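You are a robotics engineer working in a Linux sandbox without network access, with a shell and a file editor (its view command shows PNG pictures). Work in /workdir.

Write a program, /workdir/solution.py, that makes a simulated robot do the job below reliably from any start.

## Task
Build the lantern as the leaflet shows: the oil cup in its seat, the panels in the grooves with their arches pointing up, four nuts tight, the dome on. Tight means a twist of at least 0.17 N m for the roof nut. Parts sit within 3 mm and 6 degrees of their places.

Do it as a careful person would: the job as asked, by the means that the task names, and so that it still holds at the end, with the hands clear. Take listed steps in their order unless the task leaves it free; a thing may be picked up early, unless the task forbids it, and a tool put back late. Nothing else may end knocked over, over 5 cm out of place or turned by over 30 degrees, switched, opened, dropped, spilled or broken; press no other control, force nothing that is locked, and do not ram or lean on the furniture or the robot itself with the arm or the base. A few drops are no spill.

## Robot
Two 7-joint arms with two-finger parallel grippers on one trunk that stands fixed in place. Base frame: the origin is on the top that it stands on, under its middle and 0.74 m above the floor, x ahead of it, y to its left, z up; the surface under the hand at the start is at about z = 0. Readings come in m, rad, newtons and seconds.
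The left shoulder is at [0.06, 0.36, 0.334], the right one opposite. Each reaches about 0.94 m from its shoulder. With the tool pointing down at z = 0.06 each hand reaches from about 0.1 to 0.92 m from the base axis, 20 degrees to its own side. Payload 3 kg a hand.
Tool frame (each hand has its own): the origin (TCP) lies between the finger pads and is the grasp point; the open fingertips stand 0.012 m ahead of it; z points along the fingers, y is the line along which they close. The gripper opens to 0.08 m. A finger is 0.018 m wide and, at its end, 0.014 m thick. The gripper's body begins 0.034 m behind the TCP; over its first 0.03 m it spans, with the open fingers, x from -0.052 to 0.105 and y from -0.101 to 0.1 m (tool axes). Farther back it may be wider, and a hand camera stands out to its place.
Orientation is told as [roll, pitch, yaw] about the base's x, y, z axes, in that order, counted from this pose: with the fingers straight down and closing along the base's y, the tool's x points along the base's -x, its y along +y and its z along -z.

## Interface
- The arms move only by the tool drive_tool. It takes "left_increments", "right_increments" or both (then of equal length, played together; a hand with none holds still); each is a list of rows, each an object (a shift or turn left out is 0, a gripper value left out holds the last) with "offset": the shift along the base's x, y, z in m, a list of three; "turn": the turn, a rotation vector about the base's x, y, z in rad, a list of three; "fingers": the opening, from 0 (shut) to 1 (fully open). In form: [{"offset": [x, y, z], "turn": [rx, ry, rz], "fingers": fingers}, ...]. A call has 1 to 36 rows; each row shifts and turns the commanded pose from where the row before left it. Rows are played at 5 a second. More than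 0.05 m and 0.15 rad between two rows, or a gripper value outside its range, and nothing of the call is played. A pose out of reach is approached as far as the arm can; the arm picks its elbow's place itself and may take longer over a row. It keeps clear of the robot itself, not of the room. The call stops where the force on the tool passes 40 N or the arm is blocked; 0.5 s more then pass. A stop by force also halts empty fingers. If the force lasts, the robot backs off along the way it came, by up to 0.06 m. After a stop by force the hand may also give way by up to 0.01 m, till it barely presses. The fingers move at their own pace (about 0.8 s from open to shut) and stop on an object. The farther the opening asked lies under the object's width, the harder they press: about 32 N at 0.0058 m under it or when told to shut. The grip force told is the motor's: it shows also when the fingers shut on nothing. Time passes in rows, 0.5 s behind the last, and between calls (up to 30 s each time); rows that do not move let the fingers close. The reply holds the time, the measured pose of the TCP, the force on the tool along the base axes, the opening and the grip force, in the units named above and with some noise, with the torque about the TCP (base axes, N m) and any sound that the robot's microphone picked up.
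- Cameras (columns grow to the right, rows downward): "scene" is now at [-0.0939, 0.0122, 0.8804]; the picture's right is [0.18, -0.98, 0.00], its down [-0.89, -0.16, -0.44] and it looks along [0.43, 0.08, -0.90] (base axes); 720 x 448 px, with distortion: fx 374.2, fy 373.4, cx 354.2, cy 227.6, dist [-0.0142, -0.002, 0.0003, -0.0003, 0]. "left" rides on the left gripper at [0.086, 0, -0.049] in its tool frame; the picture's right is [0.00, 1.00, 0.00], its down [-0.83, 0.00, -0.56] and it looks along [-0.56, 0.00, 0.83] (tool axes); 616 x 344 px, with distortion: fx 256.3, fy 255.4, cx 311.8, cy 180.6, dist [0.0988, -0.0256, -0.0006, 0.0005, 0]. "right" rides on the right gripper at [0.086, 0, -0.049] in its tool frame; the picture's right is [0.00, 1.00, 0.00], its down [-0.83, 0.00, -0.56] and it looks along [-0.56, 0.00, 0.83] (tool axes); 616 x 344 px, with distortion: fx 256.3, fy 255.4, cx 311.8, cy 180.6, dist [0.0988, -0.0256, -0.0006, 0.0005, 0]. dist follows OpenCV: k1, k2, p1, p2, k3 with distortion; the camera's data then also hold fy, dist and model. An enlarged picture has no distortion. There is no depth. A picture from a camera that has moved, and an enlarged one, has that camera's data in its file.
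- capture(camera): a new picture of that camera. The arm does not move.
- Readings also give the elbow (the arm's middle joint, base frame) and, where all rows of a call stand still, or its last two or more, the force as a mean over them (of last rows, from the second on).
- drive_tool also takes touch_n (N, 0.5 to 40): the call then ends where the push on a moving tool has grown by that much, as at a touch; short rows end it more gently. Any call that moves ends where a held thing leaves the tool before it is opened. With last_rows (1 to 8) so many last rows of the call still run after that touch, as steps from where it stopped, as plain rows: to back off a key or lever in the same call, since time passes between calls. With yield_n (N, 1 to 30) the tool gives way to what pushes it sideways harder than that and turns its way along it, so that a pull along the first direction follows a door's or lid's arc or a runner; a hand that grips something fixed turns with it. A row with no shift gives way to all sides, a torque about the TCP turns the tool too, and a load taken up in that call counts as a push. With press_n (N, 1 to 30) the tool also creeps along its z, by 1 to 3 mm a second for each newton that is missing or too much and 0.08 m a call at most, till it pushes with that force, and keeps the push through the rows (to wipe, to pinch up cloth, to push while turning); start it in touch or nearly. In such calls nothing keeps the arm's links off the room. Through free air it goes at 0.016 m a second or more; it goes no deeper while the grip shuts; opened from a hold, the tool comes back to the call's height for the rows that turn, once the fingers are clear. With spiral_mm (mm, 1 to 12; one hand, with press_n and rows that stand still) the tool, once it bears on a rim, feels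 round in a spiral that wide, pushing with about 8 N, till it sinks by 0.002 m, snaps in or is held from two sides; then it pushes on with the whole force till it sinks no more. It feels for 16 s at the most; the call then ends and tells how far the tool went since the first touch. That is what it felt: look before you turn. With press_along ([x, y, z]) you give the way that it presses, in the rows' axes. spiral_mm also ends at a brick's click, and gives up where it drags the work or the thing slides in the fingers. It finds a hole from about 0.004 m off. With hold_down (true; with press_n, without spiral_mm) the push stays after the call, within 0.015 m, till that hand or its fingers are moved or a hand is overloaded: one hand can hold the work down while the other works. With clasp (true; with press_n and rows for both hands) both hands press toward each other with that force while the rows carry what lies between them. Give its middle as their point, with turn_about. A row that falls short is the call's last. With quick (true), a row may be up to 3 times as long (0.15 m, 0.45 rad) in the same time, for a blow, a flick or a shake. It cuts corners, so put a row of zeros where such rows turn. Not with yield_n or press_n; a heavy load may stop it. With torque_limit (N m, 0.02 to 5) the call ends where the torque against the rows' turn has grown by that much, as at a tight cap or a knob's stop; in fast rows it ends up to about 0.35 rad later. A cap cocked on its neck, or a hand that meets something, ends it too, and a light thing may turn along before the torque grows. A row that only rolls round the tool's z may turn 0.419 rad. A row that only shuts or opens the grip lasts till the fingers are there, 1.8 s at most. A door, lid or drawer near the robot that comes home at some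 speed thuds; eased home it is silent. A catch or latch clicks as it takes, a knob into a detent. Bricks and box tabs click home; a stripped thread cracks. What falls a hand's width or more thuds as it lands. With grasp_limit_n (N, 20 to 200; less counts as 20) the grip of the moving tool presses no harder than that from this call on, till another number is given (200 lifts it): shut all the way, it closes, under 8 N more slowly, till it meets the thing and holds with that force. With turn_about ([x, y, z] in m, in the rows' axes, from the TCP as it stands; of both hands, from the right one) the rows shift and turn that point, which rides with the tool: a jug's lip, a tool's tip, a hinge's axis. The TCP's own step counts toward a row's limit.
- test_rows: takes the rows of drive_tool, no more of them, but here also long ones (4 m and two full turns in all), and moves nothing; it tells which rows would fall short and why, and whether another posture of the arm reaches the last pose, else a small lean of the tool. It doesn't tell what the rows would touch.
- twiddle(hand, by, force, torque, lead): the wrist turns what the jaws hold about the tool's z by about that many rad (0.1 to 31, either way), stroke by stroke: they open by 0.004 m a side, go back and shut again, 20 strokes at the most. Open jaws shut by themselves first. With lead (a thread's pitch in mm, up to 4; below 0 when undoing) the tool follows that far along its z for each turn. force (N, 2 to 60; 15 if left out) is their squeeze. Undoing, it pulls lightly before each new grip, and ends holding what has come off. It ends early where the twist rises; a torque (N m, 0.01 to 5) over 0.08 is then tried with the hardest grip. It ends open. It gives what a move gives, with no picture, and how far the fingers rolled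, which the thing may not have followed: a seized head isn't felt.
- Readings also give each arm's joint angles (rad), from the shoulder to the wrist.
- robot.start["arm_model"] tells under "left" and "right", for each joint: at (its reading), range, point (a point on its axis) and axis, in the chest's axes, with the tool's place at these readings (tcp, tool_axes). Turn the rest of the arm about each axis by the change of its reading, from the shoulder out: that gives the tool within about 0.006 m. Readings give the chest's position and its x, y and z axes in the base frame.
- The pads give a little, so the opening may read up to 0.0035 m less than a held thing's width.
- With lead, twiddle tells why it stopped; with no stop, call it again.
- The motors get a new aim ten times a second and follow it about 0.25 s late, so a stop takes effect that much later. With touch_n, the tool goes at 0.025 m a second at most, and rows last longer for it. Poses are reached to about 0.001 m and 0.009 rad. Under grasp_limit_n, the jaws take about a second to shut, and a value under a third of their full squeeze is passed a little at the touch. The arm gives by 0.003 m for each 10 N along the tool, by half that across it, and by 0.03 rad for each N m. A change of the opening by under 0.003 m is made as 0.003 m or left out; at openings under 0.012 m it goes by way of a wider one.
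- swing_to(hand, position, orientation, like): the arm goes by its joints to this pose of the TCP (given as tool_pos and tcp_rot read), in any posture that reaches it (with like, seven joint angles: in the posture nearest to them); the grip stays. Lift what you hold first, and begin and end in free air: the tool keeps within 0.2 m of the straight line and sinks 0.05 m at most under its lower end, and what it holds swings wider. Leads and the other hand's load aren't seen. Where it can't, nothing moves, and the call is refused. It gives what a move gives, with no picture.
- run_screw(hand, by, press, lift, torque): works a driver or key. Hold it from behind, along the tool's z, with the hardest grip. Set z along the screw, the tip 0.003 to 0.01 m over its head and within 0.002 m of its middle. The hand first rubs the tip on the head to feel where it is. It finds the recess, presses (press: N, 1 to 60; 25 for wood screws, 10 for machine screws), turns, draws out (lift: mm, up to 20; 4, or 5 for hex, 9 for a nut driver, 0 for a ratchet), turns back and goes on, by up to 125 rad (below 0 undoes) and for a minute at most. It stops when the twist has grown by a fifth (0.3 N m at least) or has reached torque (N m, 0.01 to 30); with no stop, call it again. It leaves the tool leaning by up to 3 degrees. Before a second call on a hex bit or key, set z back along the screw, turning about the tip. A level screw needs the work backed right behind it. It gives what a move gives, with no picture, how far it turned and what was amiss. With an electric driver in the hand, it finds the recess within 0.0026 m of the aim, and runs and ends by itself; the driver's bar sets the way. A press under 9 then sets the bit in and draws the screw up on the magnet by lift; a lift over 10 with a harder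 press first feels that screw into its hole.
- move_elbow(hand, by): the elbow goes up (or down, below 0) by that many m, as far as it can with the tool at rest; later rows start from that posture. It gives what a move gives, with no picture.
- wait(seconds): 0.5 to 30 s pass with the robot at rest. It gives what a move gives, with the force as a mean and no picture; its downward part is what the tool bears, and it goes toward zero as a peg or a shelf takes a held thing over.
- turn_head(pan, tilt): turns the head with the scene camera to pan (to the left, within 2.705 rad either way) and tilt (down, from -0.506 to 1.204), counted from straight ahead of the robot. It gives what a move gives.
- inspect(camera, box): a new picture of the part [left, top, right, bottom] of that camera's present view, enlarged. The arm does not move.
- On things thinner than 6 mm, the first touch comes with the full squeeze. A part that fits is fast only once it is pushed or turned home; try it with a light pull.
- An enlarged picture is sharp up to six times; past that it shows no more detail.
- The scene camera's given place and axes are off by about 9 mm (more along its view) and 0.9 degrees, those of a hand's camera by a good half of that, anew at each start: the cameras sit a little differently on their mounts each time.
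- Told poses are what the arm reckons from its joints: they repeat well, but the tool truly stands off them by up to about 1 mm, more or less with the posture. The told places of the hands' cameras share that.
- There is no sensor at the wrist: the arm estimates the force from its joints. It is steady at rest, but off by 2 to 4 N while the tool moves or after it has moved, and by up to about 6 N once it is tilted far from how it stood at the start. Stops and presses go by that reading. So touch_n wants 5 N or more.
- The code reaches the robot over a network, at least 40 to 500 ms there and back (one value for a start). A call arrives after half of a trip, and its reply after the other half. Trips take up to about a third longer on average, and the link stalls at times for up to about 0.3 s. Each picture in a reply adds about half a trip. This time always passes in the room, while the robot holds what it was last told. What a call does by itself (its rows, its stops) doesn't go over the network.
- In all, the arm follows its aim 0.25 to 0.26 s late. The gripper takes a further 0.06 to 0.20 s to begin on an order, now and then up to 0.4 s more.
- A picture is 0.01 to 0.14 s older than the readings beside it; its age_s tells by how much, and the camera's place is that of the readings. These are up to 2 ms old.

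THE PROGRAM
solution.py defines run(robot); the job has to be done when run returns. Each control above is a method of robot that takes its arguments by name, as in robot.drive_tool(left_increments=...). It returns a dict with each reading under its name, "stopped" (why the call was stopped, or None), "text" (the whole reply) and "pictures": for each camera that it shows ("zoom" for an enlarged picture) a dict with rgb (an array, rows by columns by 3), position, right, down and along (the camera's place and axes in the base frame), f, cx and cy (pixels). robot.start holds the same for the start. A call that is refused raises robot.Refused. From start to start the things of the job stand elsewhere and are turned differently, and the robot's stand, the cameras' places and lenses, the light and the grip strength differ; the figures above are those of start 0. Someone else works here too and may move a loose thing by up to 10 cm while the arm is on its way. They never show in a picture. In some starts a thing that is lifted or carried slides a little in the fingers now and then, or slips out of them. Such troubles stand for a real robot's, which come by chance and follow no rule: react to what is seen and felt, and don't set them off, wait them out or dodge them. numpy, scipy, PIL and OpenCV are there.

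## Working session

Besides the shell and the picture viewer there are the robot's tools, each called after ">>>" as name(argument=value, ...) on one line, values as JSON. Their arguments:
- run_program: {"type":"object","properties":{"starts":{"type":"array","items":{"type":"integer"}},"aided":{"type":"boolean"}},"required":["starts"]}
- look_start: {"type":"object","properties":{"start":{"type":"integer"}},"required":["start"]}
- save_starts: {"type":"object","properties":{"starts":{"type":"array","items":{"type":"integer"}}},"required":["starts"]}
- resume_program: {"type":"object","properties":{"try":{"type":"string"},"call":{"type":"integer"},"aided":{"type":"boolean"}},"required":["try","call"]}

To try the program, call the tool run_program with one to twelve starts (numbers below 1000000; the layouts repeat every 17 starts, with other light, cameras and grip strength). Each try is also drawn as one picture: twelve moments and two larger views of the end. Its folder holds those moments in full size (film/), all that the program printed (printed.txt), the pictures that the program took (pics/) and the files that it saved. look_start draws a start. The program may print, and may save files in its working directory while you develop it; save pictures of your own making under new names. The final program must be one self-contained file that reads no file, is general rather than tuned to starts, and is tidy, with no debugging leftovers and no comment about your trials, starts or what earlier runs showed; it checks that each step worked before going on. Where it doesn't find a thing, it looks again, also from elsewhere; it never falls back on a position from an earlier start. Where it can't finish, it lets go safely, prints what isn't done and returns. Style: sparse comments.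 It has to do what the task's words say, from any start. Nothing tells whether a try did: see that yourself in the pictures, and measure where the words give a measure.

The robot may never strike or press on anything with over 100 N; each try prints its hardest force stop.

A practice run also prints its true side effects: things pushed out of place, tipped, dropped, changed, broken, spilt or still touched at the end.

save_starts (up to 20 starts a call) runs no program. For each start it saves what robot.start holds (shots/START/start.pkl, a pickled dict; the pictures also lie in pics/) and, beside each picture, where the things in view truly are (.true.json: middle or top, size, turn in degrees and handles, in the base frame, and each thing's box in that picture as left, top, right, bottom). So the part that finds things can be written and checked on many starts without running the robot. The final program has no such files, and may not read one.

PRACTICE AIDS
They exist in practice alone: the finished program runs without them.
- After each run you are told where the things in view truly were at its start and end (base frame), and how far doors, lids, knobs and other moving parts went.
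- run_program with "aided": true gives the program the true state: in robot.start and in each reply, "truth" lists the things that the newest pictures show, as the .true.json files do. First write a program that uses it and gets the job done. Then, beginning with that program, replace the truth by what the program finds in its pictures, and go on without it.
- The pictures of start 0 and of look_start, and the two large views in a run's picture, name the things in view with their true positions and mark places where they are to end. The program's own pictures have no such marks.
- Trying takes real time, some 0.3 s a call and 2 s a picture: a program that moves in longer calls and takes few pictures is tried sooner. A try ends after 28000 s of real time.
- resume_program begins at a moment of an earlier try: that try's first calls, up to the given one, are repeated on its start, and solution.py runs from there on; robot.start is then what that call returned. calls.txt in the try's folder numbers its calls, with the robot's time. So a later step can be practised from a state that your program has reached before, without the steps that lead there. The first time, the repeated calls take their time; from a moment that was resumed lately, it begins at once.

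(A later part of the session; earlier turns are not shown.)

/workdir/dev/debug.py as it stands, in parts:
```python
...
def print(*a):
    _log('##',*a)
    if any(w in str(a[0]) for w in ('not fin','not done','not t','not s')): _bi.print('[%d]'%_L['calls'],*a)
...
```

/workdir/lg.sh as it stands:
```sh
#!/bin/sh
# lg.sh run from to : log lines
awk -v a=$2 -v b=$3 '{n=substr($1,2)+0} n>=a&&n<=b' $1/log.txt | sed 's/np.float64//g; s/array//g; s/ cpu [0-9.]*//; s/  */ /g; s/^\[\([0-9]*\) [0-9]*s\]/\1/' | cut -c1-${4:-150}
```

```bash
cd /workdir; python3 dev/p1.py runs/039_start64 runs/034_start6; python3 - <<'P'
import pickle
R=pickle.load(open('/tmp/p1.pkl','rb'))
for r in R:
    if r[6]>=2: print(r[0],r[1] or '-','vis %.1f s0 %.2f s1 %.2f lean %.1f true %s'%r[2:7], 'FLAG' if r[5]>2 and r[4]>max(r[3]+.1,.55) else '')
P
cut -d' ' -f1 runs/039_start64/states.txt | tr '\n' ' '; ./lg.sh runs/039_start64 380 470 | grep -v ' fit '
```

```text
039_start64:417 - vis 1.0 s0 0.41 s1 0.76 lean 5.0 true 5 FLAG
039_start64:417 - vis 1.0 s0 0.31 s1 0.76 lean 3.4 true 3 FLAG
039_start64:417 - vis 1.0 s0 0.67 s1 0.86 lean 4.6 true 5 FLAG
039_start64:429 panel vis 1.0 s0 0.35 s1 0.70 lean 4.5 true 5 FLAG
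039_start64:429 panel vis 1.0 s0 0.42 s1 0.69 lean 2.9 true 3 FLAG
039_start64:429 panel vis 1.0 s0 0.65 s1 0.83 lean 4.4 true 5 FLAG
039_start64:431 panel vis 1.0 s0 0.51 s1 0.51 lean 1.2 true 5 
039_start64:431 panel vis 0.9 s0 0.70 s1 0.70 lean 0.1 true 3 
039_start64:431 panel vis 1.0 s0 0.51 s1 0.66 lean 7.8 true 5 FLAG
039_start64:432 panel vis 0.4 s0 0.26 s1 0.66 lean 4.7 true 5 FLAG
039_start64:432 panel vis 0.9 s0 0.30 s1 0.72 lean 2.9 true 3 FLAG
039_start64:432 panel vis 1.0 s0 0.52 s1 0.81 lean 4.6 true 5 FLAG
039_start64:442 - vis 0.6 s0 0.42 s1 0.42 lean 1.1 true 5 
039_start64:442 - vis 1.0 s0 0.63 s1 0.63 lean 0.3 true 4 
039_start64:455 panel vis 1.0 s0 0.56 s1 0.65 lean 2.0 true 5 
039_start64:455 panel vis 1.0 s0 0.61 s1 0.59 lean 0.5 true 4 
039_start64:455 panel vis 1.0 s0 0.32 s1 0.43 lean 6.3 true 5 
039_start64:457 panel vis 1.0 s0 0.58 s1 0.68 lean 2.1 true 5 
039_start64:457 panel vis 1.0 s0 0.61 s1 0.60 lean 0.9 true 4 
039_start64:457 panel vis 0.9 s0 0.33 s1 0.43 lean 6.6 true 5 
039_start64:458 panel vis 0.9 s0 0.37 s1 0.72 lean 5.7 true 5 FLAG
039_start64:458 panel vis 1.0 s0 0.42 s1 0.59 lean 2.9 true 4 FLAG
039_start64:458 panel vis 1.0 s0 0.39 s1 0.79 lean 3.7 true 5 FLAG
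039_start64:469 - vis 1.0 s0 0.35 s1 0.73 lean 4.5 true 4 FLAG
039_start64:469 - vis 1.0 s0 0.64 s1 0.66 lean 2.4 true 3 
039_start64:469 - vis 1.0 s0 0.41 s1 0.72 lean 7.8 true 8 FLAG
039_start64:469 - vis 1.0 s0 0.64 s1 0.61 lean 0.9 true 2 
039_start64:485 roof vis 1.0 s0 0.42 s1 0.70 lean 4.3 true 4 FLAG
039_start64:485 roof vis 1.0 s0 0.48 s1 0.47 lean 0.2 true 3 
039_start64:485 roof vis 0.0 s0 0.00 s1 0.00 lean 0.0 true 8 
039_start64:485 roof vis 0.0 s0 0.00 s1 0.00 lean 0.0 true 2 
039_start64:487 roof vis 0.1 s0 0.38 s1 0.57 lean 3.2 true 4 FLAG
039_start64:487 roof vis 0.1 s0 0.47 s1 0.67 lean 2.8 true 3 FLAG
039_start64:487 roof vis 0.0 s0 0.00 s1 0.00 lean 0.0 true 8 
039_start64:487 roof vis 0.0 s0 0.00 s1 0.00 lean 0.0 true 2 
039_start64:488 roof vis 0.0 s0 0.35 s1 0.66 lean 3.9 true 4 FLAG
039_start64:488 roof vis 0.1 s0 0.44 s1 0.65 lean 2.9 true 3 FLAG
039_start64:488 roof vis 0.0 s0 0.00 s1 0.00 lean 0.0 true 8 
039_start64:488 roof vis 0.0 s0 0.00 s1 0.00 lean 0.0 true 2 
039_start64:497 roof vis 0.1 s0 0.33 s1 0.71 lean 4.5 true 4 FLAG
039_start64:497 roof vis 0.4 s0 0.51 s1 0.67 lean 2.9 true 3 FLAG
039_start64:497 roof vis 0.0 s0 0.00 s1 0.00 lean 0.0 true 9 
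039_start64:498 roof vis 0.1 s0 0.36 s1 0.71 lean 4.4 true 4 FLAG
039_start64:498 roof vis 0.4 s0 0.40 s1 0.67 lean 2.8 true 3 FLAG
039_start64:498 roof vis 0.0 s0 0.00 s1 0.00 lean 0.0 true 9 
039_start64:507 roof vis 0.4 s0 0.33 s1 0.71 lean 4.6 true 5 FLAG
039_start64:507 roof vis 0.4 s0 0.48 s1 0.65 lean 3.2 true 3 FLAG
039_start64:507 roof vis 0.0 s0 0.00 s1 0.00 lean 0.0 true 10 
039_start64:508 roof vis 0.4 s0 0.34 s1 0.47 lean 2.7 true 5 
039_start64:508 roof vis 0.4 s0 0.49 s1 0.61 lean 2.6 true 3 FLAG
039_start64:523 roof vis 0.0 s0 0.00 s1 0.00 lean 0.0 true 4 
039_start64:523 roof vis 0.0 s0 0.00 s1 0.00 lean 0.0 true 3 
039_start64:523 roof vis 1.0 s0 0.23 s1 0.30 lean 7.9 true 10 
039_start64:525 roof vis 0.0 s0 0.00 s1 0.00 lean 0.0 true 4 
039_start64:525 roof vis 0.0 s0 0.00 s1 0.00 lean 0.0 true 3 
039_start64:525 roof vis 0.4 s0 0.28 s1 0.27 lean 4.7 true 10 
039_start64:526 roof vis 0.0 s0 0.00 s1 0.00 lean 0.0 true 4 
039_start64:526 roof vis 0.0 s0 0.00 s1 0.00 lean 0.0 true 3 
039_start64:526 roof vis 0.4 s0 0.29 s1 0.38 lean 4.1 true 10 
039_start64:535 roof vis 0.0 s0 0.00 s1 0.00 lean 0.0 true 5 
039_start64:535 roof vis 0.0 s0 0.00 s1 0.00 lean 0.0 true 2 
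039_start64:535 roof vis 0.4 s0 0.25 s1 0.35 lean 3.6 true 12 
039_start64:536 roof vis 0.0 s0 0.00 s1 0.00 lean 0.0 true 5 
039_start64:536 roof vis 0.0 s0 0.00 s1 0.00 lean 0.0 true 2 
039_start64:536 roof vis 0.2 s0 0.26 s1 0.32 lean 2.6 true 12 
034_start6:726 - vis 1.0 s0 0.54 s1 0.74 lean 4.9 true 5 FLAG
034_start6:726 - vis 1.0 s0 0.58 s1 0.65 lean 3.7 true 5 
034_start6:726 - vis 1.0 s0 0.70 s1 0.88 lean 2.8 true 4 FLAG
034_start6:739 panel vis 1.0 s0 0.42 s1 0.74 lean 4.5 true 5 FLAG
034_start6:739 panel vis 1.0 s0 0.43 s1 0.65 lean 4.5 true 5 FLAG
034_start6:739 panel vis 1.0 s0 0.55 s1 0.75 lean 3.4 true 4 FLAG
034_start6:741 panel vis 0.9 s0 0.45 s1 0.75 lean 4.5 true 5 FLAG
034_start6:741 panel vis 1.0 s0 0.43 s1 0.65 lean 4.4 true 5 FLAG
034_start6:741 panel vis 1.0 s0 0.51 s1 0.77 lean 3.4 true 4 FLAG
034_start6:742 panel vis 0.9 s0 0.36 s1 0.74 lean 4.3 true 5 FLAG
034_start6:742 panel vis 0.6 s0 0.31 s1 0.29 lean 5.6 true 5 
034_start6:742 panel vis 1.0 s0 0.44 s1 0.75 lean 3.2 true 4 FLAG
034_start6:752 - vis 1.0 s0 0.38 s1 0.78 lean 4.7 true 5 FLAG
034_start6:752 - vis 1.0 s0 0.32 s1 0.64 lean 4.8 true 5 FLAG
034_start6:752 - vis 1.0 s0 0.52 s1 0.74 lean 2.6 true 3 FLAG
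034_start6:766 roof vis 0.6 s0 0.56 s1 0.77 lean 4.2 true 5 FLAG
034_start6:766 roof vis 0.6 s0 0.38 s1 0.62 lean 4.7 true 5 FLAG
034_start6:766 roof vis 0.0 s0 0.00 s1 0.00 lean 0.0 true 3 
034_start6:768 roof vis 0.1 s0 0.75 s1 0.80 lean 2.9 true 5 
034_start6:768 roof vis 0.0 s0 0.46 s1 0.62 lean 2.7 true 5 FLAG
034_start6:768 roof vis 0.0 s0 0.00 s1 0.00 lean 0.0 true 3 
034_start6:769 roof vis 0.0 s0 0.72 s1 0.78 lean 2.5 true 5 
034_start6:769 roof vis 0.0 s0 0.48 s1 0.62 lean 4.2 true 5 FLAG
034_start6:769 roof vis 0.0 s0 0.00 s1 0.00 lean 0.0 true 3 
034_start6:777 roof vis 0.1 s0 0.75 s1 0.80 lean 3.4 true 5 
034_start6:777 roof vis 0.1 s0 0.46 s1 0.48 lean 2.4 true 5 
034_start6:777 roof vis 0.0 s0 0.00 s1 0.00 lean 0.0 true 3 
034_start6:778 roof vis 0.1 s0 0.76 s1 0.80 lean 2.4 true 5 
034_start6:778 roof vis 0.1 s0 0.46 s1 0.73 lean 3.4 true 5 FLAG
034_start6:778 roof vis 0.0 s0 0.00 s1 0.00 lean 0.0 true 3 
034_start6:786 roof vis 0.1 s0 0.71 s1 0.80 lean 2.2 true 5 
034_start6:786 roof vis 0.1 s0 0.46 s1 0.46 lean 2.3 true 5 
034_start6:786 roof vis 0.0 s0 0.00 s1 0.00 lean 0.0 true 3 
034_start6:787 roof vis 0.1 s0 0.71 s1 0.77 lean 2.7 true 5 
034_start6:787 roof vis 0.1 s0 0.44 s1 0.74 lean 4.3 true 5 FLAG
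034_start6:787 roof vis 0.0 s0 0.00 s1 0.00 lean 0.0 true 3 
034_start6:795 roof vis 0.0 s0 0.80 s1 0.83 lean 2.4 true 5 
034_start6:795 roof vis 0.0 s0 0.47 s1 0.66 lean 3.8 true 5 FLAG
034_start6:795 roof vis 0.0 s0 0.00 s1 0.00 lean 0.0 true 3 
034_start6:796 roof vis 0.0 s0 0.75 s1 0.78 lean 2.1 true 5 
034_start6:796 roof vis 0.0 s0 0.48 s1 0.70 lean 4.2 true 5 FLAG
034_start6:796 roof vis 0.0 s0 0.00 s1 0.00 lean 0.0 true 3 
034_start6:804 roof vis 0.1 s0 0.70 s1 0.80 lean 2.9 true 5 FLAG
034_start6:804 roof vis 0.1 s0 0.46 s1 0.71 lean 4.9 true 5 FLAG
034_start6:804 roof vis 0.0 s0 0.00 s1 0.00 lean 0.0 true 3 
034_start6:805 roof vis 0.1 s0 0.68 s1 0.81 lean 2.5 true 5 FLAG
034_start6:805 roof vis 0.1 s0 0.53 s1 0.55 lean 4.2 true 5 
034_start6:805 roof vis 0.0 s0 0.00 s1 0.00 lean 0.0 true 3 
034_start6:813 roof vis 0.0 s0 0.73 s1 0.78 lean 2.5 true 5 
034_start6:813 roof vis 0.0 s0 0.45 s1 0.64 lean 4.0 true 5 FLAG
034_start6:813 roof vis 0.0 s0 0.00 s1 0.00 lean 0.0 true 3 
034_start6:814 roof vis 0.0 s0 0.73 s1 0.79 lean 2.2 true 5 
034_start6:814 roof vis 0.0 s0 0.55 s1 0.65 lean 3.0 true 5 FLAG
034_start6:814 roof vis 0.0 s0 0.00 s1 0.00 lean 0.0 true 3 
034_start6:827 roof vis 0.4 s0 0.55 s1 0.74 lean 4.3 true 5 FLAG
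034_start6:827 roof vis 0.4 s0 0.41 s1 0.62 lean 4.5 true 5 FLAG
034_start6:827 roof vis 0.0 s0 0.00 s1 0.00 lean 0.0 true 3 
034_start6:829 roof vis 0.1 s0 0.77 s1 0.81 lean 2.7 true 5 
034_start6:829 roof vis 0.1 s0 0.46 s1 0.66 lean 4.0 true 5 FLAG
034_start6:829 roof vis 0.0 s0 0.00 s1 0.00 lean 0.0 true 3 
034_start6:830 roof vis 0.1 s0 0.72 s1 0.75 lean 2.0 true 5 
034_start6:830 roof vis 0.1 s0 0.50 s1 0.64 lean 3.8 true 5 FLAG
034_start6:830 roof vis 0.0 s0 0.00 s1 0.00 lean 0.0 true 3 
034_start6:838 roof vis 0.0 s0 0.76 s1 0.81 lean 2.5 true 5 
034_start6:838 roof vis 0.0 s0 0.47 s1 0.68 lean 4.1 true 5 FLAG
034_start6:838 roof vis 0.0 s0 0.00 s1 0.00 lean 0.0 true 3 
034_start6:839 roof vis 0.1 s0 0.77 s1 0.82 lean 2.2 true 5 
034_start6:839 roof vis 0.1 s0 0.50 s1 0.66 lean 4.2 true 5 FLAG
034_start6:839 roof vis 0.0 s0 0.00 s1 0.00 lean 0.0 true 3 
034_start6:847 roof vis 0.1 s0 0.73 s1 0.77 lean 2.2 true 5 
034_start6:847 roof vis 0.1 s0 0.47 s1 0.70 lean 2.6 true 5 FLAG
034_start6:847 roof vis 0.0 s0 0.00 s1 0.00 lean 0.0 true 3 
034_start6:848 roof vis 0.1 s0 0.78 s1 0.82 lean 2.2 true 5 
034_start6:848 roof vis 0.1 s0 0.48 s1 0.64 lean 3.5 true 5 FLAG
034_start6:848 roof vis 0.0 s0 0.00 s1 0.00 lean 0.0 true 3 
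034_start6:856 roof vis 0.0 s0 0.74 s1 0.76 lean 2.6 true 5 
034_start6:856 roof vis 0.0 s0 0.49 s1 0.65 lean 3.4 true 5 FLAG
034_start6:856 roof vis 0.0 s0 0.00 s1 0.00 lean 0.0 true 3 
034_start6:857 roof vis 0.0 s0 0.74 s1 0.81 lean 2.1 true 5 
034_start6:857 roof vis 0.0 s0 0.48 s1 0.62 lean 3.5 true 5 FLAG
034_start6:857 roof vis 0.0 s0 0.00 s1 0.00 lean 0.0 true 3 
034_start6:865 roof vis 0.1 s0 0.70 s1 0.82 lean 4.8 true 5 FLAG
034_start6:865 roof vis 0.1 s0 0.34 s1 0.65 lean 4.9 true 5 FLAG
034_start6:865 roof vis 0.0 s0 0.00 s1 0.00 lean 0.0 true 3 
034_start6:866 roof vis 0.1 s0 0.54 s1 0.80 lean 4.0 true 5 FLAG
034_start6:866 roof vis 0.1 s0 0.36 s1 0.53 lean 3.5 true 5 
034_start6:866 roof vis 0.0 s0 0.00 s1 0.00 lean 0.0 true 3 
034_start6:874 roof vis 0.0 s0 0.73 s1 0.78 lean 2.4 true 5 
034_start6:874 roof vis 0.0 s0 0.47 s1 0.66 lean 4.4 true 5 FLAG
034_start6:874 roof vis 0.0 s0 0.00 s1 0.00 lean 0.0 true 3 
034_start6:875 roof vis 0.0 s0 0.71 s1 0.77 lean 2.3 true 5 
034_start6:875 roof vis 0.0 s0 0.50 s1 0.64 lean 3.4 true 5 FLAG
034_start6:875 roof vis 0.0 s0 0.00 s1 0.00 lean 0.0 true 3 
034_start6:888 roof vis 0.4 s0 0.72 s1 0.79 lean 1.8 true 5 
034_start6:888 roof vis 0.6 s0 0.41 s1 0.33 lean 7.5 true 5 
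034_start6:888 roof vis 0.0 s0 0.00 s1 0.00 lean 0.0 true 3 
034_start6:890 roof vis 0.1 s0 0.75 s1 0.77 lean 1.6 true 5 
034_start6:890 roof vis 0.1 s0 0.45 s1 0.65 lean 3.8 true 5 FLAG
034_start6:890 roof vis 0.0 s0 0.00 s1 0.00 lean 0.0 true 3 
034_start6:891 roof vis 0.1 s0 0.75 s1 0.81 lean 1.9 true 5 
034_start6:891 roof vis 0.0 s0 0.46 s1 0.69 lean 4.4 true 5 FLAG
034_start6:891 roof vis 0.0 s0 0.00 s1 0.00 lean 0.0 true 3 
034_start6:899 roof vis 0.1 s0 0.72 s1 0.76 lean 2.6 true 5 
034_start6:899 roof vis 0.0 s0 0.47 s1 0.66 lean 3.9 true 5 FLAG
034_start6:899 roof vis 0.0 s0 0.00 s1 0.00 lean 0.0 true 3 
034_start6:900 roof vis 0.0 s0 0.76 s1 0.78 lean 2.0 true 5 
034_start6:900 roof vis 0.0 s0 0.49 s1 0.69 lean 4.3 true 5 FLAG
034_start6:900 roof vis 0.0 s0 0.00 s1 0.00 lean 0.0 true 3 
034_start6:908 roof vis 0.1 s0 0.70 s1 0.79 lean 3.0 true 5 
034_start6:908 roof vis 0.1 s0 0.47 s1 0.45 lean 2.3 true 5 
034_start6:908 roof vis 0.0 s0 0.00 s1 0.00 lean 0.0 true 3 
034_start6:909 roof vis 0.1 s0 0.67 s1 0.79 lean 3.0 true 5 FLAG
034_start6:909 roof vis 0.1 s0 0.41 s1 0.69 lean 4.4 true 5 FLAG
034_start6:909 roof vis 0.0 s0 0.00 s1 0.00 lean 0.0 true 3 
034_start6:917 roof vis 0.0 s0 0.77 s1 0.81 lean 2.5 true 5 
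034_start6:917 roof vis 0.0 s0 0.43 s1 0.63 lean 3.9 true 5 FLAG
034_start6:917 roof vis 0.0 s0 0.00 s1 0.00 lean 0.0 true 3 
034_start6:918 roof vis 0.0 s0 0.76 s1 0.80 lean 2.1 true 5 
034_start6:918 roof vis 0.0 s0 0.47 s1 0.66 lean 3.4 true 5 FLAG
034_start6:918 roof vis 0.0 s0 0.00 s1 0.00 lean 0.0 true 3 
034_start6:926 roof vis 0.4 s0 0.67 s1 0.82 lean 5.7 true 5 FLAG
034_start6:926 roof vis 0.4 s0 0.33 s1 0.69 lean 4.4 true 5 FLAG
034_start6:926 roof vis 0.0 s0 0.00 s1 0.00 lean 0.0 true 3 
034_start6:927 roof vis 0.4 s0 0.65 s1 0.80 lean 5.3 true 5 FLAG
034_start6:927 roof vis 0.4 s0 0.32 s1 0.75 lean 4.6 true 5 FLAG
034_start6:927 roof vis 0.0 s0 0.00 s1 0.00 lean 0.0 true 3 
034_start6:935 roof vis 0.0 s0 0.77 s1 0.80 lean 1.5 true 5 
034_start6:935 roof vis 0.0 s0 0.40 s1 0.66 lean 5.9 true 4 FLAG
034_start6:935 roof vis 0.0 s0 0.00 s1 0.00 lean 0.0 true 3 
034_start6:936 roof vis 0.0 s0 0.75 s1 0.80 lean 2.4 true 5 
034_start6:936 roof vis 0.0 s0 0.38 s1 0.68 lean 4.3 true 4 FLAG
034_start6:936 roof vis 0.0 s0 0.00 s1 0.00 lean 0.0 true 3 
034_start6:949 roof vis 0.6 s0 0.68 s1 0.74 lean 1.7 true 5 
034_start6:949 roof vis 0.6 s0 0.39 s1 0.36 lean 3.4 true 4 
034_start6:949 roof vis 0.0 s0 0.00 s1 0.00 lean 0.0 true 3 
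034_start6:951 roof vis 0.1 s0 0.70 s1 0.84 lean 2.5 true 5 FLAG
034_start6:951 roof vis 0.1 s0 0.44 s1 0.48 lean 2.5 true 4 
034_start6:951 roof vis 0.0 s0 0.00 s1 0.00 lean 0.0 true 3 
034_start6:952 roof vis 0.1 s0 0.73 s1 0.83 lean 3.0 true 5 
034_start6:952 roof vis 0.1 s0 0.47 s1 0.67 lean 3.8 true 4 FLAG
034_start6:952 roof vis 0.0 s0 0.00 s1 0.00 lean 0.0 true 3 
034_start6:960 roof vis 0.1 s0 0.79 s1 0.83 lean 3.0 true 5 
034_start6:960 roof vis 0.1 s0 0.42 s1 0.69 lean 4.3 true 4 FLAG
034_start6:960 roof vis 0.0 s0 0.00 s1 0.00 lean 0.0 true 3 
034_start6:961 roof vis 0.1 s0 0.71 s1 0.81 lean 2.6 true 5 FLAG
034_start6:961 roof vis 0.1 s0 0.46 s1 0.67 lean 4.2 true 4 FLAG
034_start6:961 roof vis 0.0 s0 0.00 s1 0.00 lean 0.0 true 3 
034_start6:969 roof vis 0.1 s0 0.70 s1 0.82 lean 3.0 true 5 FLAG
034_start6:969 roof vis 0.1 s0 0.35 s1 0.64 lean 4.5 true 4 FLAG
034_start6:969 roof vis 0.0 s0 0.00 s1 0.00 lean 0.0 true 3 
034_start6:970 roof vis 0.1 s0 0.68 s1 0.81 lean 4.2 true 5 FLAG
034_start6:970 roof vis 0.1 s0 0.42 s1 0.63 lean 4.3 true 4 FLAG
034_start6:970 roof vis 0.0 s0 0.00 s1 0.00 lean 0.0 true 3 
034_start6:978 roof vis 0.0 s0 0.76 s1 0.79 lean 2.8 true 5 
034_start6:978 roof vis 0.0 s0 0.40 s1 0.67 lean 4.2 true 4 FLAG
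034_start6:978 roof vis 0.0 s0 0.00 s1 0.00 lean 0.0 true 3 
034_start6:979 roof vis 0.0 s0 0.76 s1 0.80 lean 2.5 true 5 
034_start6:979 roof vis 0.0 s0 0.38 s1 0.68 lean 4.4 true 4 FLAG
034_start6:979 roof vis 0.0 s0 0.00 s1 0.00 lean 0.0 true 3 
034_start6:987 roof vis 0.1 s0 0.68 s1 0.84 lean 5.6 true 5 FLAG
034_start6:987 roof vis 0.1 s0 0.28 s1 0.68 lean 4.2 true 4 FLAG
034_start6:987 roof vis 0.0 s0 0.00 s1 0.00 lean 0.0 true 3 
034_start6:988 roof vis 0.4 s0 0.70 s1 0.82 lean 5.0 true 5 FLAG
034_start6:988 roof vis 0.1 s0 0.34 s1 0.73 lean 4.6 true 4 FLAG
034_start6:988 roof vis 0.0 s0 0.00 s1 0.00 lean 0.0 true 3 
034_start6:996 roof vis 0.0 s0 0.73 s1 0.81 lean 1.5 true 5 
034_start6:996 roof vis 0.0 s0 0.46 s1 0.45 lean 0.9 true 4 
034_start6:996 roof vis 0.0 s0 0.00 s1 0.00 lean 0.0 true 3 
034_start6:997 roof vis 0.0 s0 0.76 s1 0.81 lean 1.9 true 5 
034_start6:997 roof vis 0.0 s0 0.40 s1 0.70 lean 4.3 true 4 FLAG
034_start6:997 roof vis 0.0 s0 0.00 s1 0.00 lean 0.0 true 3 
034_start6:1046 roof vis 0.6 s0 0.39 s1 0.74 lean 4.4 true 5 FLAG
034_start6:1046 roof vis 0.0 s0 0.00 s1 0.00 lean 0.0 true 3 
034_start6:1048 roof vis 0.1 s0 0.41 s1 0.38 lean 3.7 true 5 
< truncated lines 240-304 >
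...LAG
034_start6:1146 roof vis 0.0 s0 0.00 s1 0.00 lean 0.0 true 4 
034_start6:1146 roof vis 0.0 s0 0.00 s1 0.00 lean 0.0 true 3 
034_start6:1154 roof vis 0.1 s0 0.39 s1 0.64 lean 4.0 true 5 FLAG
034_start6:1154 roof vis 0.0 s0 0.00 s1 0.00 lean 0.0 true 4 
034_start6:1154 roof vis 0.0 s0 0.00 s1 0.00 lean 0.0 true 3 
034_start6:1155 roof vis 0.0 s0 0.46 s1 0.66 lean 4.0 true 5 FLAG
034_start6:1155 roof vis 0.0 s0 0.00 s1 0.00 lean 0.0 true 4 
034_start6:1155 roof vis 0.0 s0 0.00 s1 0.00 lean 0.0 true 3 
034_start6:1168 roof vis 0.9 s0 0.42 s1 0.75 lean 4.2 true 5 FLAG
034_start6:1168 roof vis 0.0 s0 0.00 s1 0.00 lean 0.0 true 3 
034_start6:1170 roof vis 0.1 s0 0.40 s1 0.37 lean 1.8 true 5 
034_start6:1170 roof vis 0.0 s0 0.00 s1 0.00 lean 0.0 true 4 
034_start6:1170 roof vis 0.0 s0 0.00 s1 0.00 lean 0.0 true 3 
034_start6:1171 roof vis 0.1 s0 0.44 s1 0.42 lean 1.4 true 5 
034_start6:1171 roof vis 0.0 s0 0.00 s1 0.00 lean 0.0 true 4 
034_start6:1171 roof vis 0.0 s0 0.00 s1 0.00 lean 0.0 true 3 
034_start6:1179 roof vis 0.1 s0 0.43 s1 0.43 lean 2.1 true 5 
034_start6:1179 roof vis 0.0 s0 0.00 s1 0.00 lean 0.0 true 4 
034_start6:1179 roof vis 0.0 s0 0.00 s1 0.00 lean 0.0 true 3 
034_start6:1180 roof vis 0.1 s0 0.39 s1 0.42 lean 2.0 true 5 
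034_start6:1180 roof vis 0.0 s0 0.00 s1 0.00 lean 0.0 true 4 
034_start6:1180 roof vis 0.0 s0 0.00 s1 0.00 lean 0.0 true 3 
034_start6:1188 roof vis 0.4 s0 0.45 s1 0.71 lean 4.3 true 5 FLAG
034_start6:1188 roof vis 0.0 s0 0.00 s1 0.00 lean 0.0 true 4 
034_start6:1188 roof vis 0.0 s0 0.00 s1 0.00 lean 0.0 true 3 
034_start6:1189 roof vis 0.2 s0 0.46 s1 0.73 lean 4.3 true 5 FLAG
034_start6:1189 roof vis 0.0 s0 0.00 s1 0.00 lean 0.0 true 4 
034_start6:1189 roof vis 0.0 s0 0.00 s1 0.00 lean 0.0 true 3 
034_start6:1197 roof vis 0.1 s0 0.39 s1 0.40 lean 2.4 true 5 
034_start6:1197 roof vis 0.0 s0 0.00 s1 0.00 lean 0.0 true 4 
034_start6:1197 roof vis 0.0 s0 0.00 s1 0.00 lean 0.0 true 3 
034_start6:1198 roof vis 0.1 s0 0.41 s1 0.42 lean 1.4 true 5 
034_start6:1198 roof vis 0.0 s0 0.00 s1 0.00 lean 0.0 true 4 
034_start6:1198 roof vis 0.0 s0 0.00 s1 0.00 lean 0.0 true 3 
034_start6:1206 roof vis 0.4 s0 0.42 s1 0.72 lean 4.3 true 5 FLAG
034_start6:1206 roof vis 0.0 s0 0.00 s1 0.00 lean 0.0 true 4 
034_start6:1206 roof vis 0.0 s0 0.00 s1 0.00 lean 0.0 true 3 
034_start6:1207 roof vis 0.4 s0 0.43 s1 0.72 lean 4.3 true 5 FLAG
034_start6:1207 roof vis 0.0 s0 0.00 s1 0.00 lean 0.0 true 4 
034_start6:1207 roof vis 0.0 s0 0.00 s1 0.00 lean 0.0 true 3 
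034_start6:1215 roof vis 0.1 s0 0.44 s1 0.63 lean 3.9 true 5 FLAG
034_start6:1215 roof vis 0.0 s0 0.00 s1 0.00 lean 0.0 true 4 
034_start6:1215 roof vis 0.0 s0 0.00 s1 0.00 lean 0.0 true 3 
034_start6:1216 roof vis 0.1 s0 0.41 s1 0.67 lean 4.2 true 5 FLAG
034_start6:1216 roof vis 0.0 s0 0.00 s1 0.00 lean 0.0 true 4 
034_start6:1216 roof vis 0.0 s0 0.00 s1 0.00 lean 0.0 true 3 
034_start6:1229 roof vis 0.9 s0 0.43 s1 0.75 lean 4.1 true 5 FLAG
034_start6:1229 roof vis 0.0 s0 0.00 s1 0.00 lean 0.0 true 3 
034_start6:1231 roof vis 0.1 s0 0.39 s1 0.36 lean 2.1 true 5 
034_start6:1231 roof vis 0.0 s0 0.00 s1 0.00 lean 0.0 true 4 
034_start6:1231 roof vis 0.0 s0 0.00 s1 0.00 lean 0.0 true 3 
034_start6:1232 roof vis 0.1 s0 0.40 s1 0.39 lean 1.1 true 5 
034_start6:1232 roof vis 0.0 s0 0.00 s1 0.00 lean 0.0 true 4 
034_start6:1232 roof vis 0.0 s0 0.00 s1 0.00 lean 0.0 true 3 
034_start6:1240 roof vis 0.1 s0 0.46 s1 0.73 lean 4.2 true 5 FLAG
034_start6:1240 roof vis 0.0 s0 0.00 s1 0.00 lean 0.0 true 4 
034_start6:1240 roof vis 0.0 s0 0.00 s1 0.00 lean 0.0 true 3 
034_start6:1241 roof vis 0.1 s0 0.42 s1 0.41 lean 1.7 true 5 
034_start6:1241 roof vis 0.0 s0 0.00 s1 0.00 lean 0.0 true 4 
034_start6:1241 roof vis 0.0 s0 0.00 s1 0.00 lean 0.0 true 3 
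034_start6:1249 roof vis 0.4 s0 0.48 s1 0.72 lean 4.3 true 5 FLAG
034_start6:1249 roof vis 0.0 s0 0.00 s1 0.00 lean 0.0 true 4 
034_start6:1249 roof vis 0.0 s0 0.00 s1 0.00 lean 0.0 true 3 
034_start6:1250 roof vis 0.1 s0 0.37 s1 0.44 lean 2.3 true 5 
034_start6:1250 roof vis 0.0 s0 0.00 s1 0.00 lean 0.0 true 4 
034_start6:1250 roof vis 0.0 s0 0.00 s1 0.00 lean 0.0 true 3 
034_start6:1258 roof vis 0.1 s0 0.45 s1 0.41 lean 2.4 true 5 
034_start6:1258 roof vis 0.0 s0 0.00 s1 0.00 lean 0.0 true 4 
034_start6:1258 roof vis 0.0 s0 0.00 s1 0.00 lean 0.0 true 3 
034_start6:1259 roof vis 0.1 s0 0.40 s1 0.46 lean 2.2 true 5 
034_start6:1259 roof vis 0.0 s0 0.00 s1 0.00 lean 0.0 true 4 
034_start6:1259 roof vis 0.0 s0 0.00 s1 0.00 lean 0.0 true 3 
034_start6:1267 roof vis 0.4 s0 0.41 s1 0.72 lean 4.2 true 5 FLAG
034_start6:1267 roof vis 0.0 s0 0.00 s1 0.00 lean 0.0 true 4 
034_start6:1267 roof vis 0.0 s0 0.00 s1 0.00 lean 0.0 true 3 
034_start6:1268 roof vis 0.4 s0 0.44 s1 0.73 lean 4.2 true 5 FLAG
034_start6:1268 roof vis 0.0 s0 0.00 s1 0.00 lean 0.0 true 4 
034_start6:1268 roof vis 0.0 s0 0.00 s1 0.00 lean 0.0 true 3 
034_start6:1276 roof vis 0.0 s0 0.42 s1 0.63 lean 3.9 true 5 FLAG
034_start6:1276 roof vis 0.0 s0 0.00 s1 0.00 lean 0.0 true 4 
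034_start6:1276 roof vis 0.0 s0 0.00 s1 0.00 lean 0.0 true 3 
034_start6:1277 roof vis 0.0 s0 0.44 s1 0.66 lean 3.9 true 5 FLAG
034_start6:1277 roof vis 0.0 s0 0.00 s1 0.00 lean 0.0 true 4 
034_start6:1277 roof vis 0.0 s0 0.00 s1 0.00 lean 0.0 true 3 
034_start6:1327 roof vis 0.0 s0 0.71 s1 0.64 lean 1.4 true 5 
034_start6:1327 roof vis 1.0 s0 0.57 s1 0.60 lean 1.7 true 4 
034_start6:1327 roof vis 1.0 s0 0.63 s1 0.66 lean 0.8 true 3 
034_start6:1329 roof vis 0.1 s0 0.53 s1 0.68 lean 4.2 true 4 FLAG
034_start6:1329 roof vis 0.4 s0 0.69 s1 0.70 lean 2.5 true 3 
034_start6:1330 roof vis 0.4 s0 0.49 s1 0.62 lean 2.1 true 4 FLAG
034_start6:1330 roof vis 0.4 s0 0.69 s1 0.72 lean 1.8 true 3 
034_start6:1338 roof vis 0.0 s0 0.00 s1 0.00 lean 0.0 true 5 
034_start6:1338 roof vis 0.4 s0 0.50 s1 0.67 lean 4.1 true 4 FLAG
034_start6:1338 roof vis 0.4 s0 0.62 s1 0.72 lean 2.7 true 3 
034_start6:1339 roof vis 0.0 s0 0.00 s1 0.00 lean 0.0 true 5 
034_start6:1339 roof vis 0.4 s0 0.42 s1 0.66 lean 3.5 true 4 FLAG
034_start6:1339 roof vis 0.4 s0 0.65 s1 0.66 lean 1.6 true 3 
034_start6:1347 roof vis 0.0 s0 0.00 s1 0.00 lean 0.0 true 5 
034_start6:1347 roof vis 0.4 s0 0.35 s1 0.66 lean 3.4 true 4 FLAG
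034_start6:1347 roof vis 0.4 s0 0.67 s1 0.72 lean 2.0 true 3 
034_start6:1348 roof vis 0.6 s0 0.46 s1 0.46 lean 0.4 true 4 
034_start6:1348 roof vis 0.6 s0 0.60 s1 0.65 lean 1.6 true 3 
034_start6:1356 roof vis 0.0 s0 0.00 s1 0.00 lean 0.0 true 5 
034_start6:1356 roof vis 0.4 s0 0.54 s1 0.68 lean 4.1 true 4 FLAG
034_start6:1356 roof vis 0.1 s0 0.66 s1 0.72 lean 2.6 true 3 
034_start6:1357 roof vis 0.0 s0 0.00 s1 0.00 lean 0.0 true 5 
034_start6:1357 roof vis 0.4 s0 0.53 s1 0.67 lean 4.2 true 4 FLAG
034_start6:1357 roof vis 0.1 s0 0.66 s1 0.72 lean 2.6 true 3 
034_start6:1365 roof vis 0.6 s0 0.48 s1 0.47 lean 0.4 true 4 
034_start6:1365 roof vis 0.6 s0 0.64 s1 0.65 lean 1.6 true 3 
034_start6:1366 roof vis 0.6 s0 0.46 s1 0.46 lean 0.6 true 4 
034_start6:1366 roof vis 0.6 s0 0.64 s1 0.66 lean 1.5 true 3 
034_start6:1374 roof vis 0.1 s0 0.53 s1 0.67 lean 2.8 true 4 FLAG
034_start6:1374 roof vis 0.4 s0 0.67 s1 0.71 lean 1.6 true 3 
034_start6:1375 roof vis 0.0 s0 0.50 s1 0.67 lean 3.6 true 4 FLAG
034_start6:1375 roof vis 0.1 s0 0.61 s1 0.76 lean 3.2 true 3 FLAG
034_start6:1388 roof vis 0.0 s0 0.00 s1 0.00 lean 0.0 true 5 
034_start6:1388 roof vis 1.0 s0 0.57 s1 0.60 lean 2.0 true 4 
034_start6:1388 roof vis 1.0 s0 0.63 s1 0.68 lean 1.0 true 3 
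034_start6:1390 roof vis 0.1 s0 0.49 s1 0.67 lean 2.9 true 4 FLAG
034_start6:1390 roof vis 0.4 s0 0.69 s1 0.71 lean 1.6 true 3 
034_start6:1391 roof vis 0.1 s0 0.55 s1 0.64 lean 2.9 true 4 
034_start6:1391 roof vis 0.4 s0 0.64 s1 0.67 lean 1.7 true 3 
034_start6:1399 roof vis 0.0 s0 0.00 s1 0.00 lean 0.0 true 5 
034_start6:1399 roof vis 0.1 s0 0.46 s1 0.65 lean 3.8 true 4 FLAG
034_start6:1399 roof vis 0.4 s0 0.62 s1 0.74 lean 3.1 true 3 FLAG
034_start6:1400 roof vis 0.0 s0 0.00 s1 0.00 lean 0.0 true 5 
034_start6:1400 roof vis 0.1 s0 0.45 s1 0.66 lean 4.0 true 4 FLAG
034_start6:1400 roof vis 0.4 s0 0.62 s1 0.73 lean 3.0 true 3 FLAG
034_start6:1408 roof vis 0.0 s0 0.00 s1 0.00 lean 0.0 true 5 
034_start6:1408 roof vis 0.4 s0 0.39 s1 0.67 lean 4.3 true 4 FLAG
034_start6:1408 roof vis 0.5 s0 0.65 s1 0.70 lean 2.1 true 3 
034_start6:1409 roof vis 0.0 s0 0.00 s1 0.00 lean 0.0 true 5 
034_start6:1409 roof vis 0.5 s0 0.39 s1 0.64 lean 3.3 true 4 FLAG
034_start6:1409 roof vis 0.6 s0 0.67 s1 0.69 lean 1.7 true 3 
034_start6:1417 roof vis 0.0 s0 0.00 s1 0.00 lean 0.0 true 5 
034_start6:1417 roof vis 0.4 s0 0.44 s1 0.64 lean 3.7 true 4 FLAG
034_start6:1417 roof vis 0.4 s0 0.60 s1 0.70 lean 3.2 true 3 FLAG
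034_start6:1418 roof vis 0.0 s0 0.00 s1 0.00 lean 0.0 true 5 
034_start6:1418 roof vis 0.4 s0 0.48 s1 0.64 lean 3.6 true 4 FLAG
034_start6:1418 roof vis 0.4 s0 0.59 s1 0.76 lean 3.4 true 3 FLAG
034_start6:1426 roof vis 0.6 s0 0.48 s1 0.48 lean 0.2 true 4 
034_start6:1426 roof vis 0.6 s0 0.65 s1 0.71 lean 1.7 true 3 
034_start6:1427 roof vis 0.6 s0 0.47 s1 0.47 lean 0.5 true 4 
034_start6:1427 roof vis 0.6 s0 0.61 s1 0.64 lean 1.5 true 3 
034_start6:1435 roof vis 0.0 s0 0.49 s1 0.67 lean 3.8 true 4 FLAG
034_start6:1435 roof vis 0.1 s0 0.63 s1 0.73 lean 3.2 true 3 FLAG
034_start6:1436 roof vis 0.0 s0 0.52 s1 0.50 lean 0.3 true 4 
034_start6:1436 roof vis 0.1 s0 0.63 s1 0.75 lean 3.4 true 3 FLAG
034_start6:1449 roof vis 1.0 s0 0.60 s1 0.60 lean 0.5 true 4 
034_start6:1449 roof vis 1.0 s0 0.60 s1 0.57 lean 0.4 true 3 
034_start6:1451 roof vis 0.0 s0 0.00 s1 0.00 lean 0.0 true 5 
034_start6:1451 roof vis 0.4 s0 0.41 s1 0.64 lean 3.1 true 4 FLAG
034_start6:1451 roof vis 0.4 s0 0.66 s1 0.69 lean 1.9 true 3 
034_start6:1452 roof vis 0.0 s0 0.00 s1 0.00 lean 0.0 true 5 
034_start6:1452 roof vis 0.4 s0 0.43 s1 0.63 lean 3.9 true 4 FLAG
034_start6:1452 roof vis 0.4 s0 0.65 s1 0.74 lean 3.0 true 3 
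034_start6:1460 roof vis 0.0 s0 0.00 s1 0.00 lean 0.0 true 5 
034_start6:1460 roof vis 0.4 s0 0.40 s1 0.69 lean 4.3 true 4 FLAG
034_start6:1460 roof vis 0.4 s0 0.58 s1 0.73 lean 2.6 true 3 FLAG
034_start6:1461 roof vis 0.0 s0 0.00 s1 0.00 lean 0.0 true 5 
034_start6:1461 roof vis 0.6 s0 0.46 s1 0.61 lean 2.5 true 4 FLAG
034_start6:1461 roof vis 0.6 s0 0.65 s1 0.71 lean 1.9 true 3 
034_start6:1469 roof vis 0.0 s0 0.00 s1 0.00 lean 0.0 true 5 
034_start6:1469 roof vis 0.4 s0 0.45 s1 0.67 lean 3.3 true 4 FLAG
034_start6:1469 roof vis 0.4 s0 0.65 s1 0.67 lean 1.7 true 3 
034_start6:1470 roof vis 0.0 s0 0.00 s1 0.00 lean 0.0 true 5 
034_start6:1470 roof vis 0.4 s0 0.52 s1 0.60 lean 2.9 true 4 
034_start6:1470 roof vis 0.4 s0 0.66 s1 0.69 lean 1.7 true 3 
034_start6:1478 roof vis 0.0 s0 0.00 s1 0.00 lean 0.0 true 5 
034_start6:1478 roof vis 0.4 s0 0.47 s1 0.65 lean 3.1 true 4 FLAG
034_start6:1478 roof vis 0.4 s0 0.65 s1 0.66 lean 1.8 true 3 
034_start6:1479 roof vis 0.0 s0 0.00 s1 0.00 lean 0.0 true 5 
034_start6:1479 roof vis 0.1 s0 0.53 s1 0.69 lean 4.2 true 4 FLAG
034_start6:1479 roof vis 0.1 s0 0.65 s1 0.75 lean 2.9 true 3 
034_start6:1487 roof vis 0.0 s0 0.00 s1 0.00 lean 0.0 true 5 
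034_start6:1487 roof vis 0.6 s0 0.37 s1 0.62 lean 3.0 true 4 FLAG
034_start6:1487 roof vis 0.6 s0 0.64 s1 0.65 lean 1.6 true 3 
034_start6:1488 roof vis 0.6 s0 0.48 s1 0.49 lean 0.4 true 4 
034_start6:1488 roof vis 0.6 s0 0.65 s1 0.67 lean 1.6 true 3 
034_start6:1496 roof vis 0.0 s0 0.00 s1 0.00 lean 0.0 true 5 
034_start6:1496 roof vis 0.1 s0 0.51 s1 0.68 lean 4.2 true 4 FLAG
034_start6:1496 roof vis 0.1 s0 0.66 s1 0.73 lean 3.1 true 3 
034_start6:1497 roof vis 0.0 s0 0.00 s1 0.00 lean 0.0 true 5 
034_start6:1497 roof vis 0.1 s0 0.52 s1 0.68 lean 4.4 true 4 FLAG
034_start6:1497 roof vis 0.1 s0 0.64 s1 0.72 lean 2.7 true 3 
034_start6:1510 roof vis 1.0 s0 0.61 s1 0.61 lean 0.5 true 4 
034_start6:1510 roof vis 1.0 s0 0.61 s1 0.61 lean 0.7 true 3 
034_start6:1512 roof vis 0.0 s0 0.00 s1 0.00 lean 0.0 true 5 
034_start6:1512 roof vis 0.4 s0 0.58 s1 0.70 lean 2.8 true 4 FLAG
034_start6:1512 roof vis 0.4 s0 0.70 s1 0.72 lean 1.9 true 3 
034_start6:1513 roof vis 0.0 s0 0.00 s1 0.00 lean 0.0 true 5 
034_start6:1513 roof vis 0.4 s0 0.55 s1 0.67 lean 2.8 true 4 FLAG
034_start6:1513 roof vis 0.4 s0 0.67 s1 0.70 lean 1.8 true 3 
034_start6:1521 roof vis 0.0 s0 0.00 s1 0.00 lean 0.0 true 5 
034_start6:1521 roof vis 0.4 s0 0.49 s1 0.60 lean 2.3 true 4 FLAG
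034_start6:1521 roof vis 0.4 s0 0.65 s1 0.69 lean 1.8 true 3 
034_start6:1522 roof vis 0.4 s0 0.47 s1 0.61 lean 2.1 true 4 FLAG
034_start6:1522 roof vis 0.4 s0 0.64 s1 0.69 lean 1.9 true 3 
034_start6:1530 roof vis 0.0 s0 0.00 s1 0.00 lean 0.0 true 5 
034_start6:1530 roof vis 0.4 s0 0.51 s1 0.66 lean 3.5 true 4 FLAG
034_start6:1530 roof vis 0.4 s0 0.63 s1 0.65 lean 1.5 true 3 
034_start6:1531 roof vis 0.5 s0 0.50 s1 0.50 lean 1.0 true 4 
034_start6:1531 roof vis 0.4 s0 0.69 s1 0.71 lean 1.9 true 3 
034_start6:1539 roof vis 0.0 s0 0.00 s1 0.00 lean 0.0 true 5 
034_start6:1539 roof vis 0.4 s0 0.46 s1 0.66 lean 3.3 true 4 FLAG
034_start6:1539 roof vis 0.4 s0 0.63 s1 0.69 lean 1.8 true 3 
034_start6:1540 roof vis 0.0 s0 0.00 s1 0.00 lean 0.0 true 5 
034_start6:1540 roof vis 0.4 s0 0.54 s1 0.65 lean 3.4 true 4 FLAG
034_start6:1540 roof vis 0.4 s0 0.62 s1 0.66 lean 1.5 true 3 
034_start6:1548 roof vis 0.6 s0 0.48 s1 0.47 lean 0.7 true 4 
034_start6:1548 roof vis 0.4 s0 0.68 s1 0.71 lean 2.1 true 3 
034_start6:1549 roof vis 0.6 s0 0.45 s1 0.45 lean 0.3 true 4 
034_start6:1549 roof vis 0.6 s0 0.62 s1 0.64 lean 1.6 true 3 
034_start6:1557 roof vis 0.0 s0 0.00 s1 0.00 lean 0.0 true 5 
034_start6:1557 roof vis 0.0 s0 0.52 s1 0.72 lean 4.1 true 4 FLAG
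034_start6:1557 roof vis 0.1 s0 0.64 s1 0.73 lean 3.2 true 3 
034_start6:1558 roof vis 0.0 s0 0.00 s1 0.00 lean 0.0 true 5 
034_start6:1558 roof vis 0.0 s0 0.50 s1 0.66 lean 3.9 true 4 FLAG
034_start6:1558 roof vis 0.0 s0 0.67 s1 0.75 lean 3.5 true 3 
23 23 23 37 60 79 100 118 137 137 160 181 192 214 214 239 244 247 271 275 278 303 308 311 335 341 344 367 392 417 442 469 515 520 554 596 621 685 698 723 785 845 906 388 ## panel left [-0.2 -0.7 0.6] [-0.8 0.7 2.1]
388 release left panel base 
392 choose ('panel', 0.93, 'left', ([-0. , 0.08, -0.18, 2.27, 0.02, 0.79, -1.36]), 'pinch 0 tilt 0')
392 approach panel 
396 take panel 
403 insert left panel 
413 ## panel left [-0.6 0.1 4.8] [-0.4 0.4 -1.7]
413 release left panel base 
417 choose ('panel', 1.17, 'left', ([ 0.09, -0.04, -0.29, 2.43, 0.3 , 0.73, -1.59]), 'pinch 0 tilt 12')
417 approach panel 
421 take panel 
428 insert left panel 
438 ## panel left [-0.4 0.2 1.5] [-1.8 0.2 1. ]
438 release left panel base 
442 choose ('panel', 1.61, 'left', ([-0.1 , -0.13, -0.03, 2.53, -0.01, 0.74, -1.3 ]), 'pinch 0 tilt 0')
442 approach panel 
446 take panel 
454 insert left panel 
465 ## panel left [ 4.2 -1.4 9.1] [ 1.7 -1.1 0.1]
465 release left panel base 
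469 choose ('roof', 1.03, 'right', ([ 0.8 , 0.13, -0.02, 2.65, 0.01, 0.36, -0.33]), 'pinch 0 tilt 0')
469 approach roof 
```

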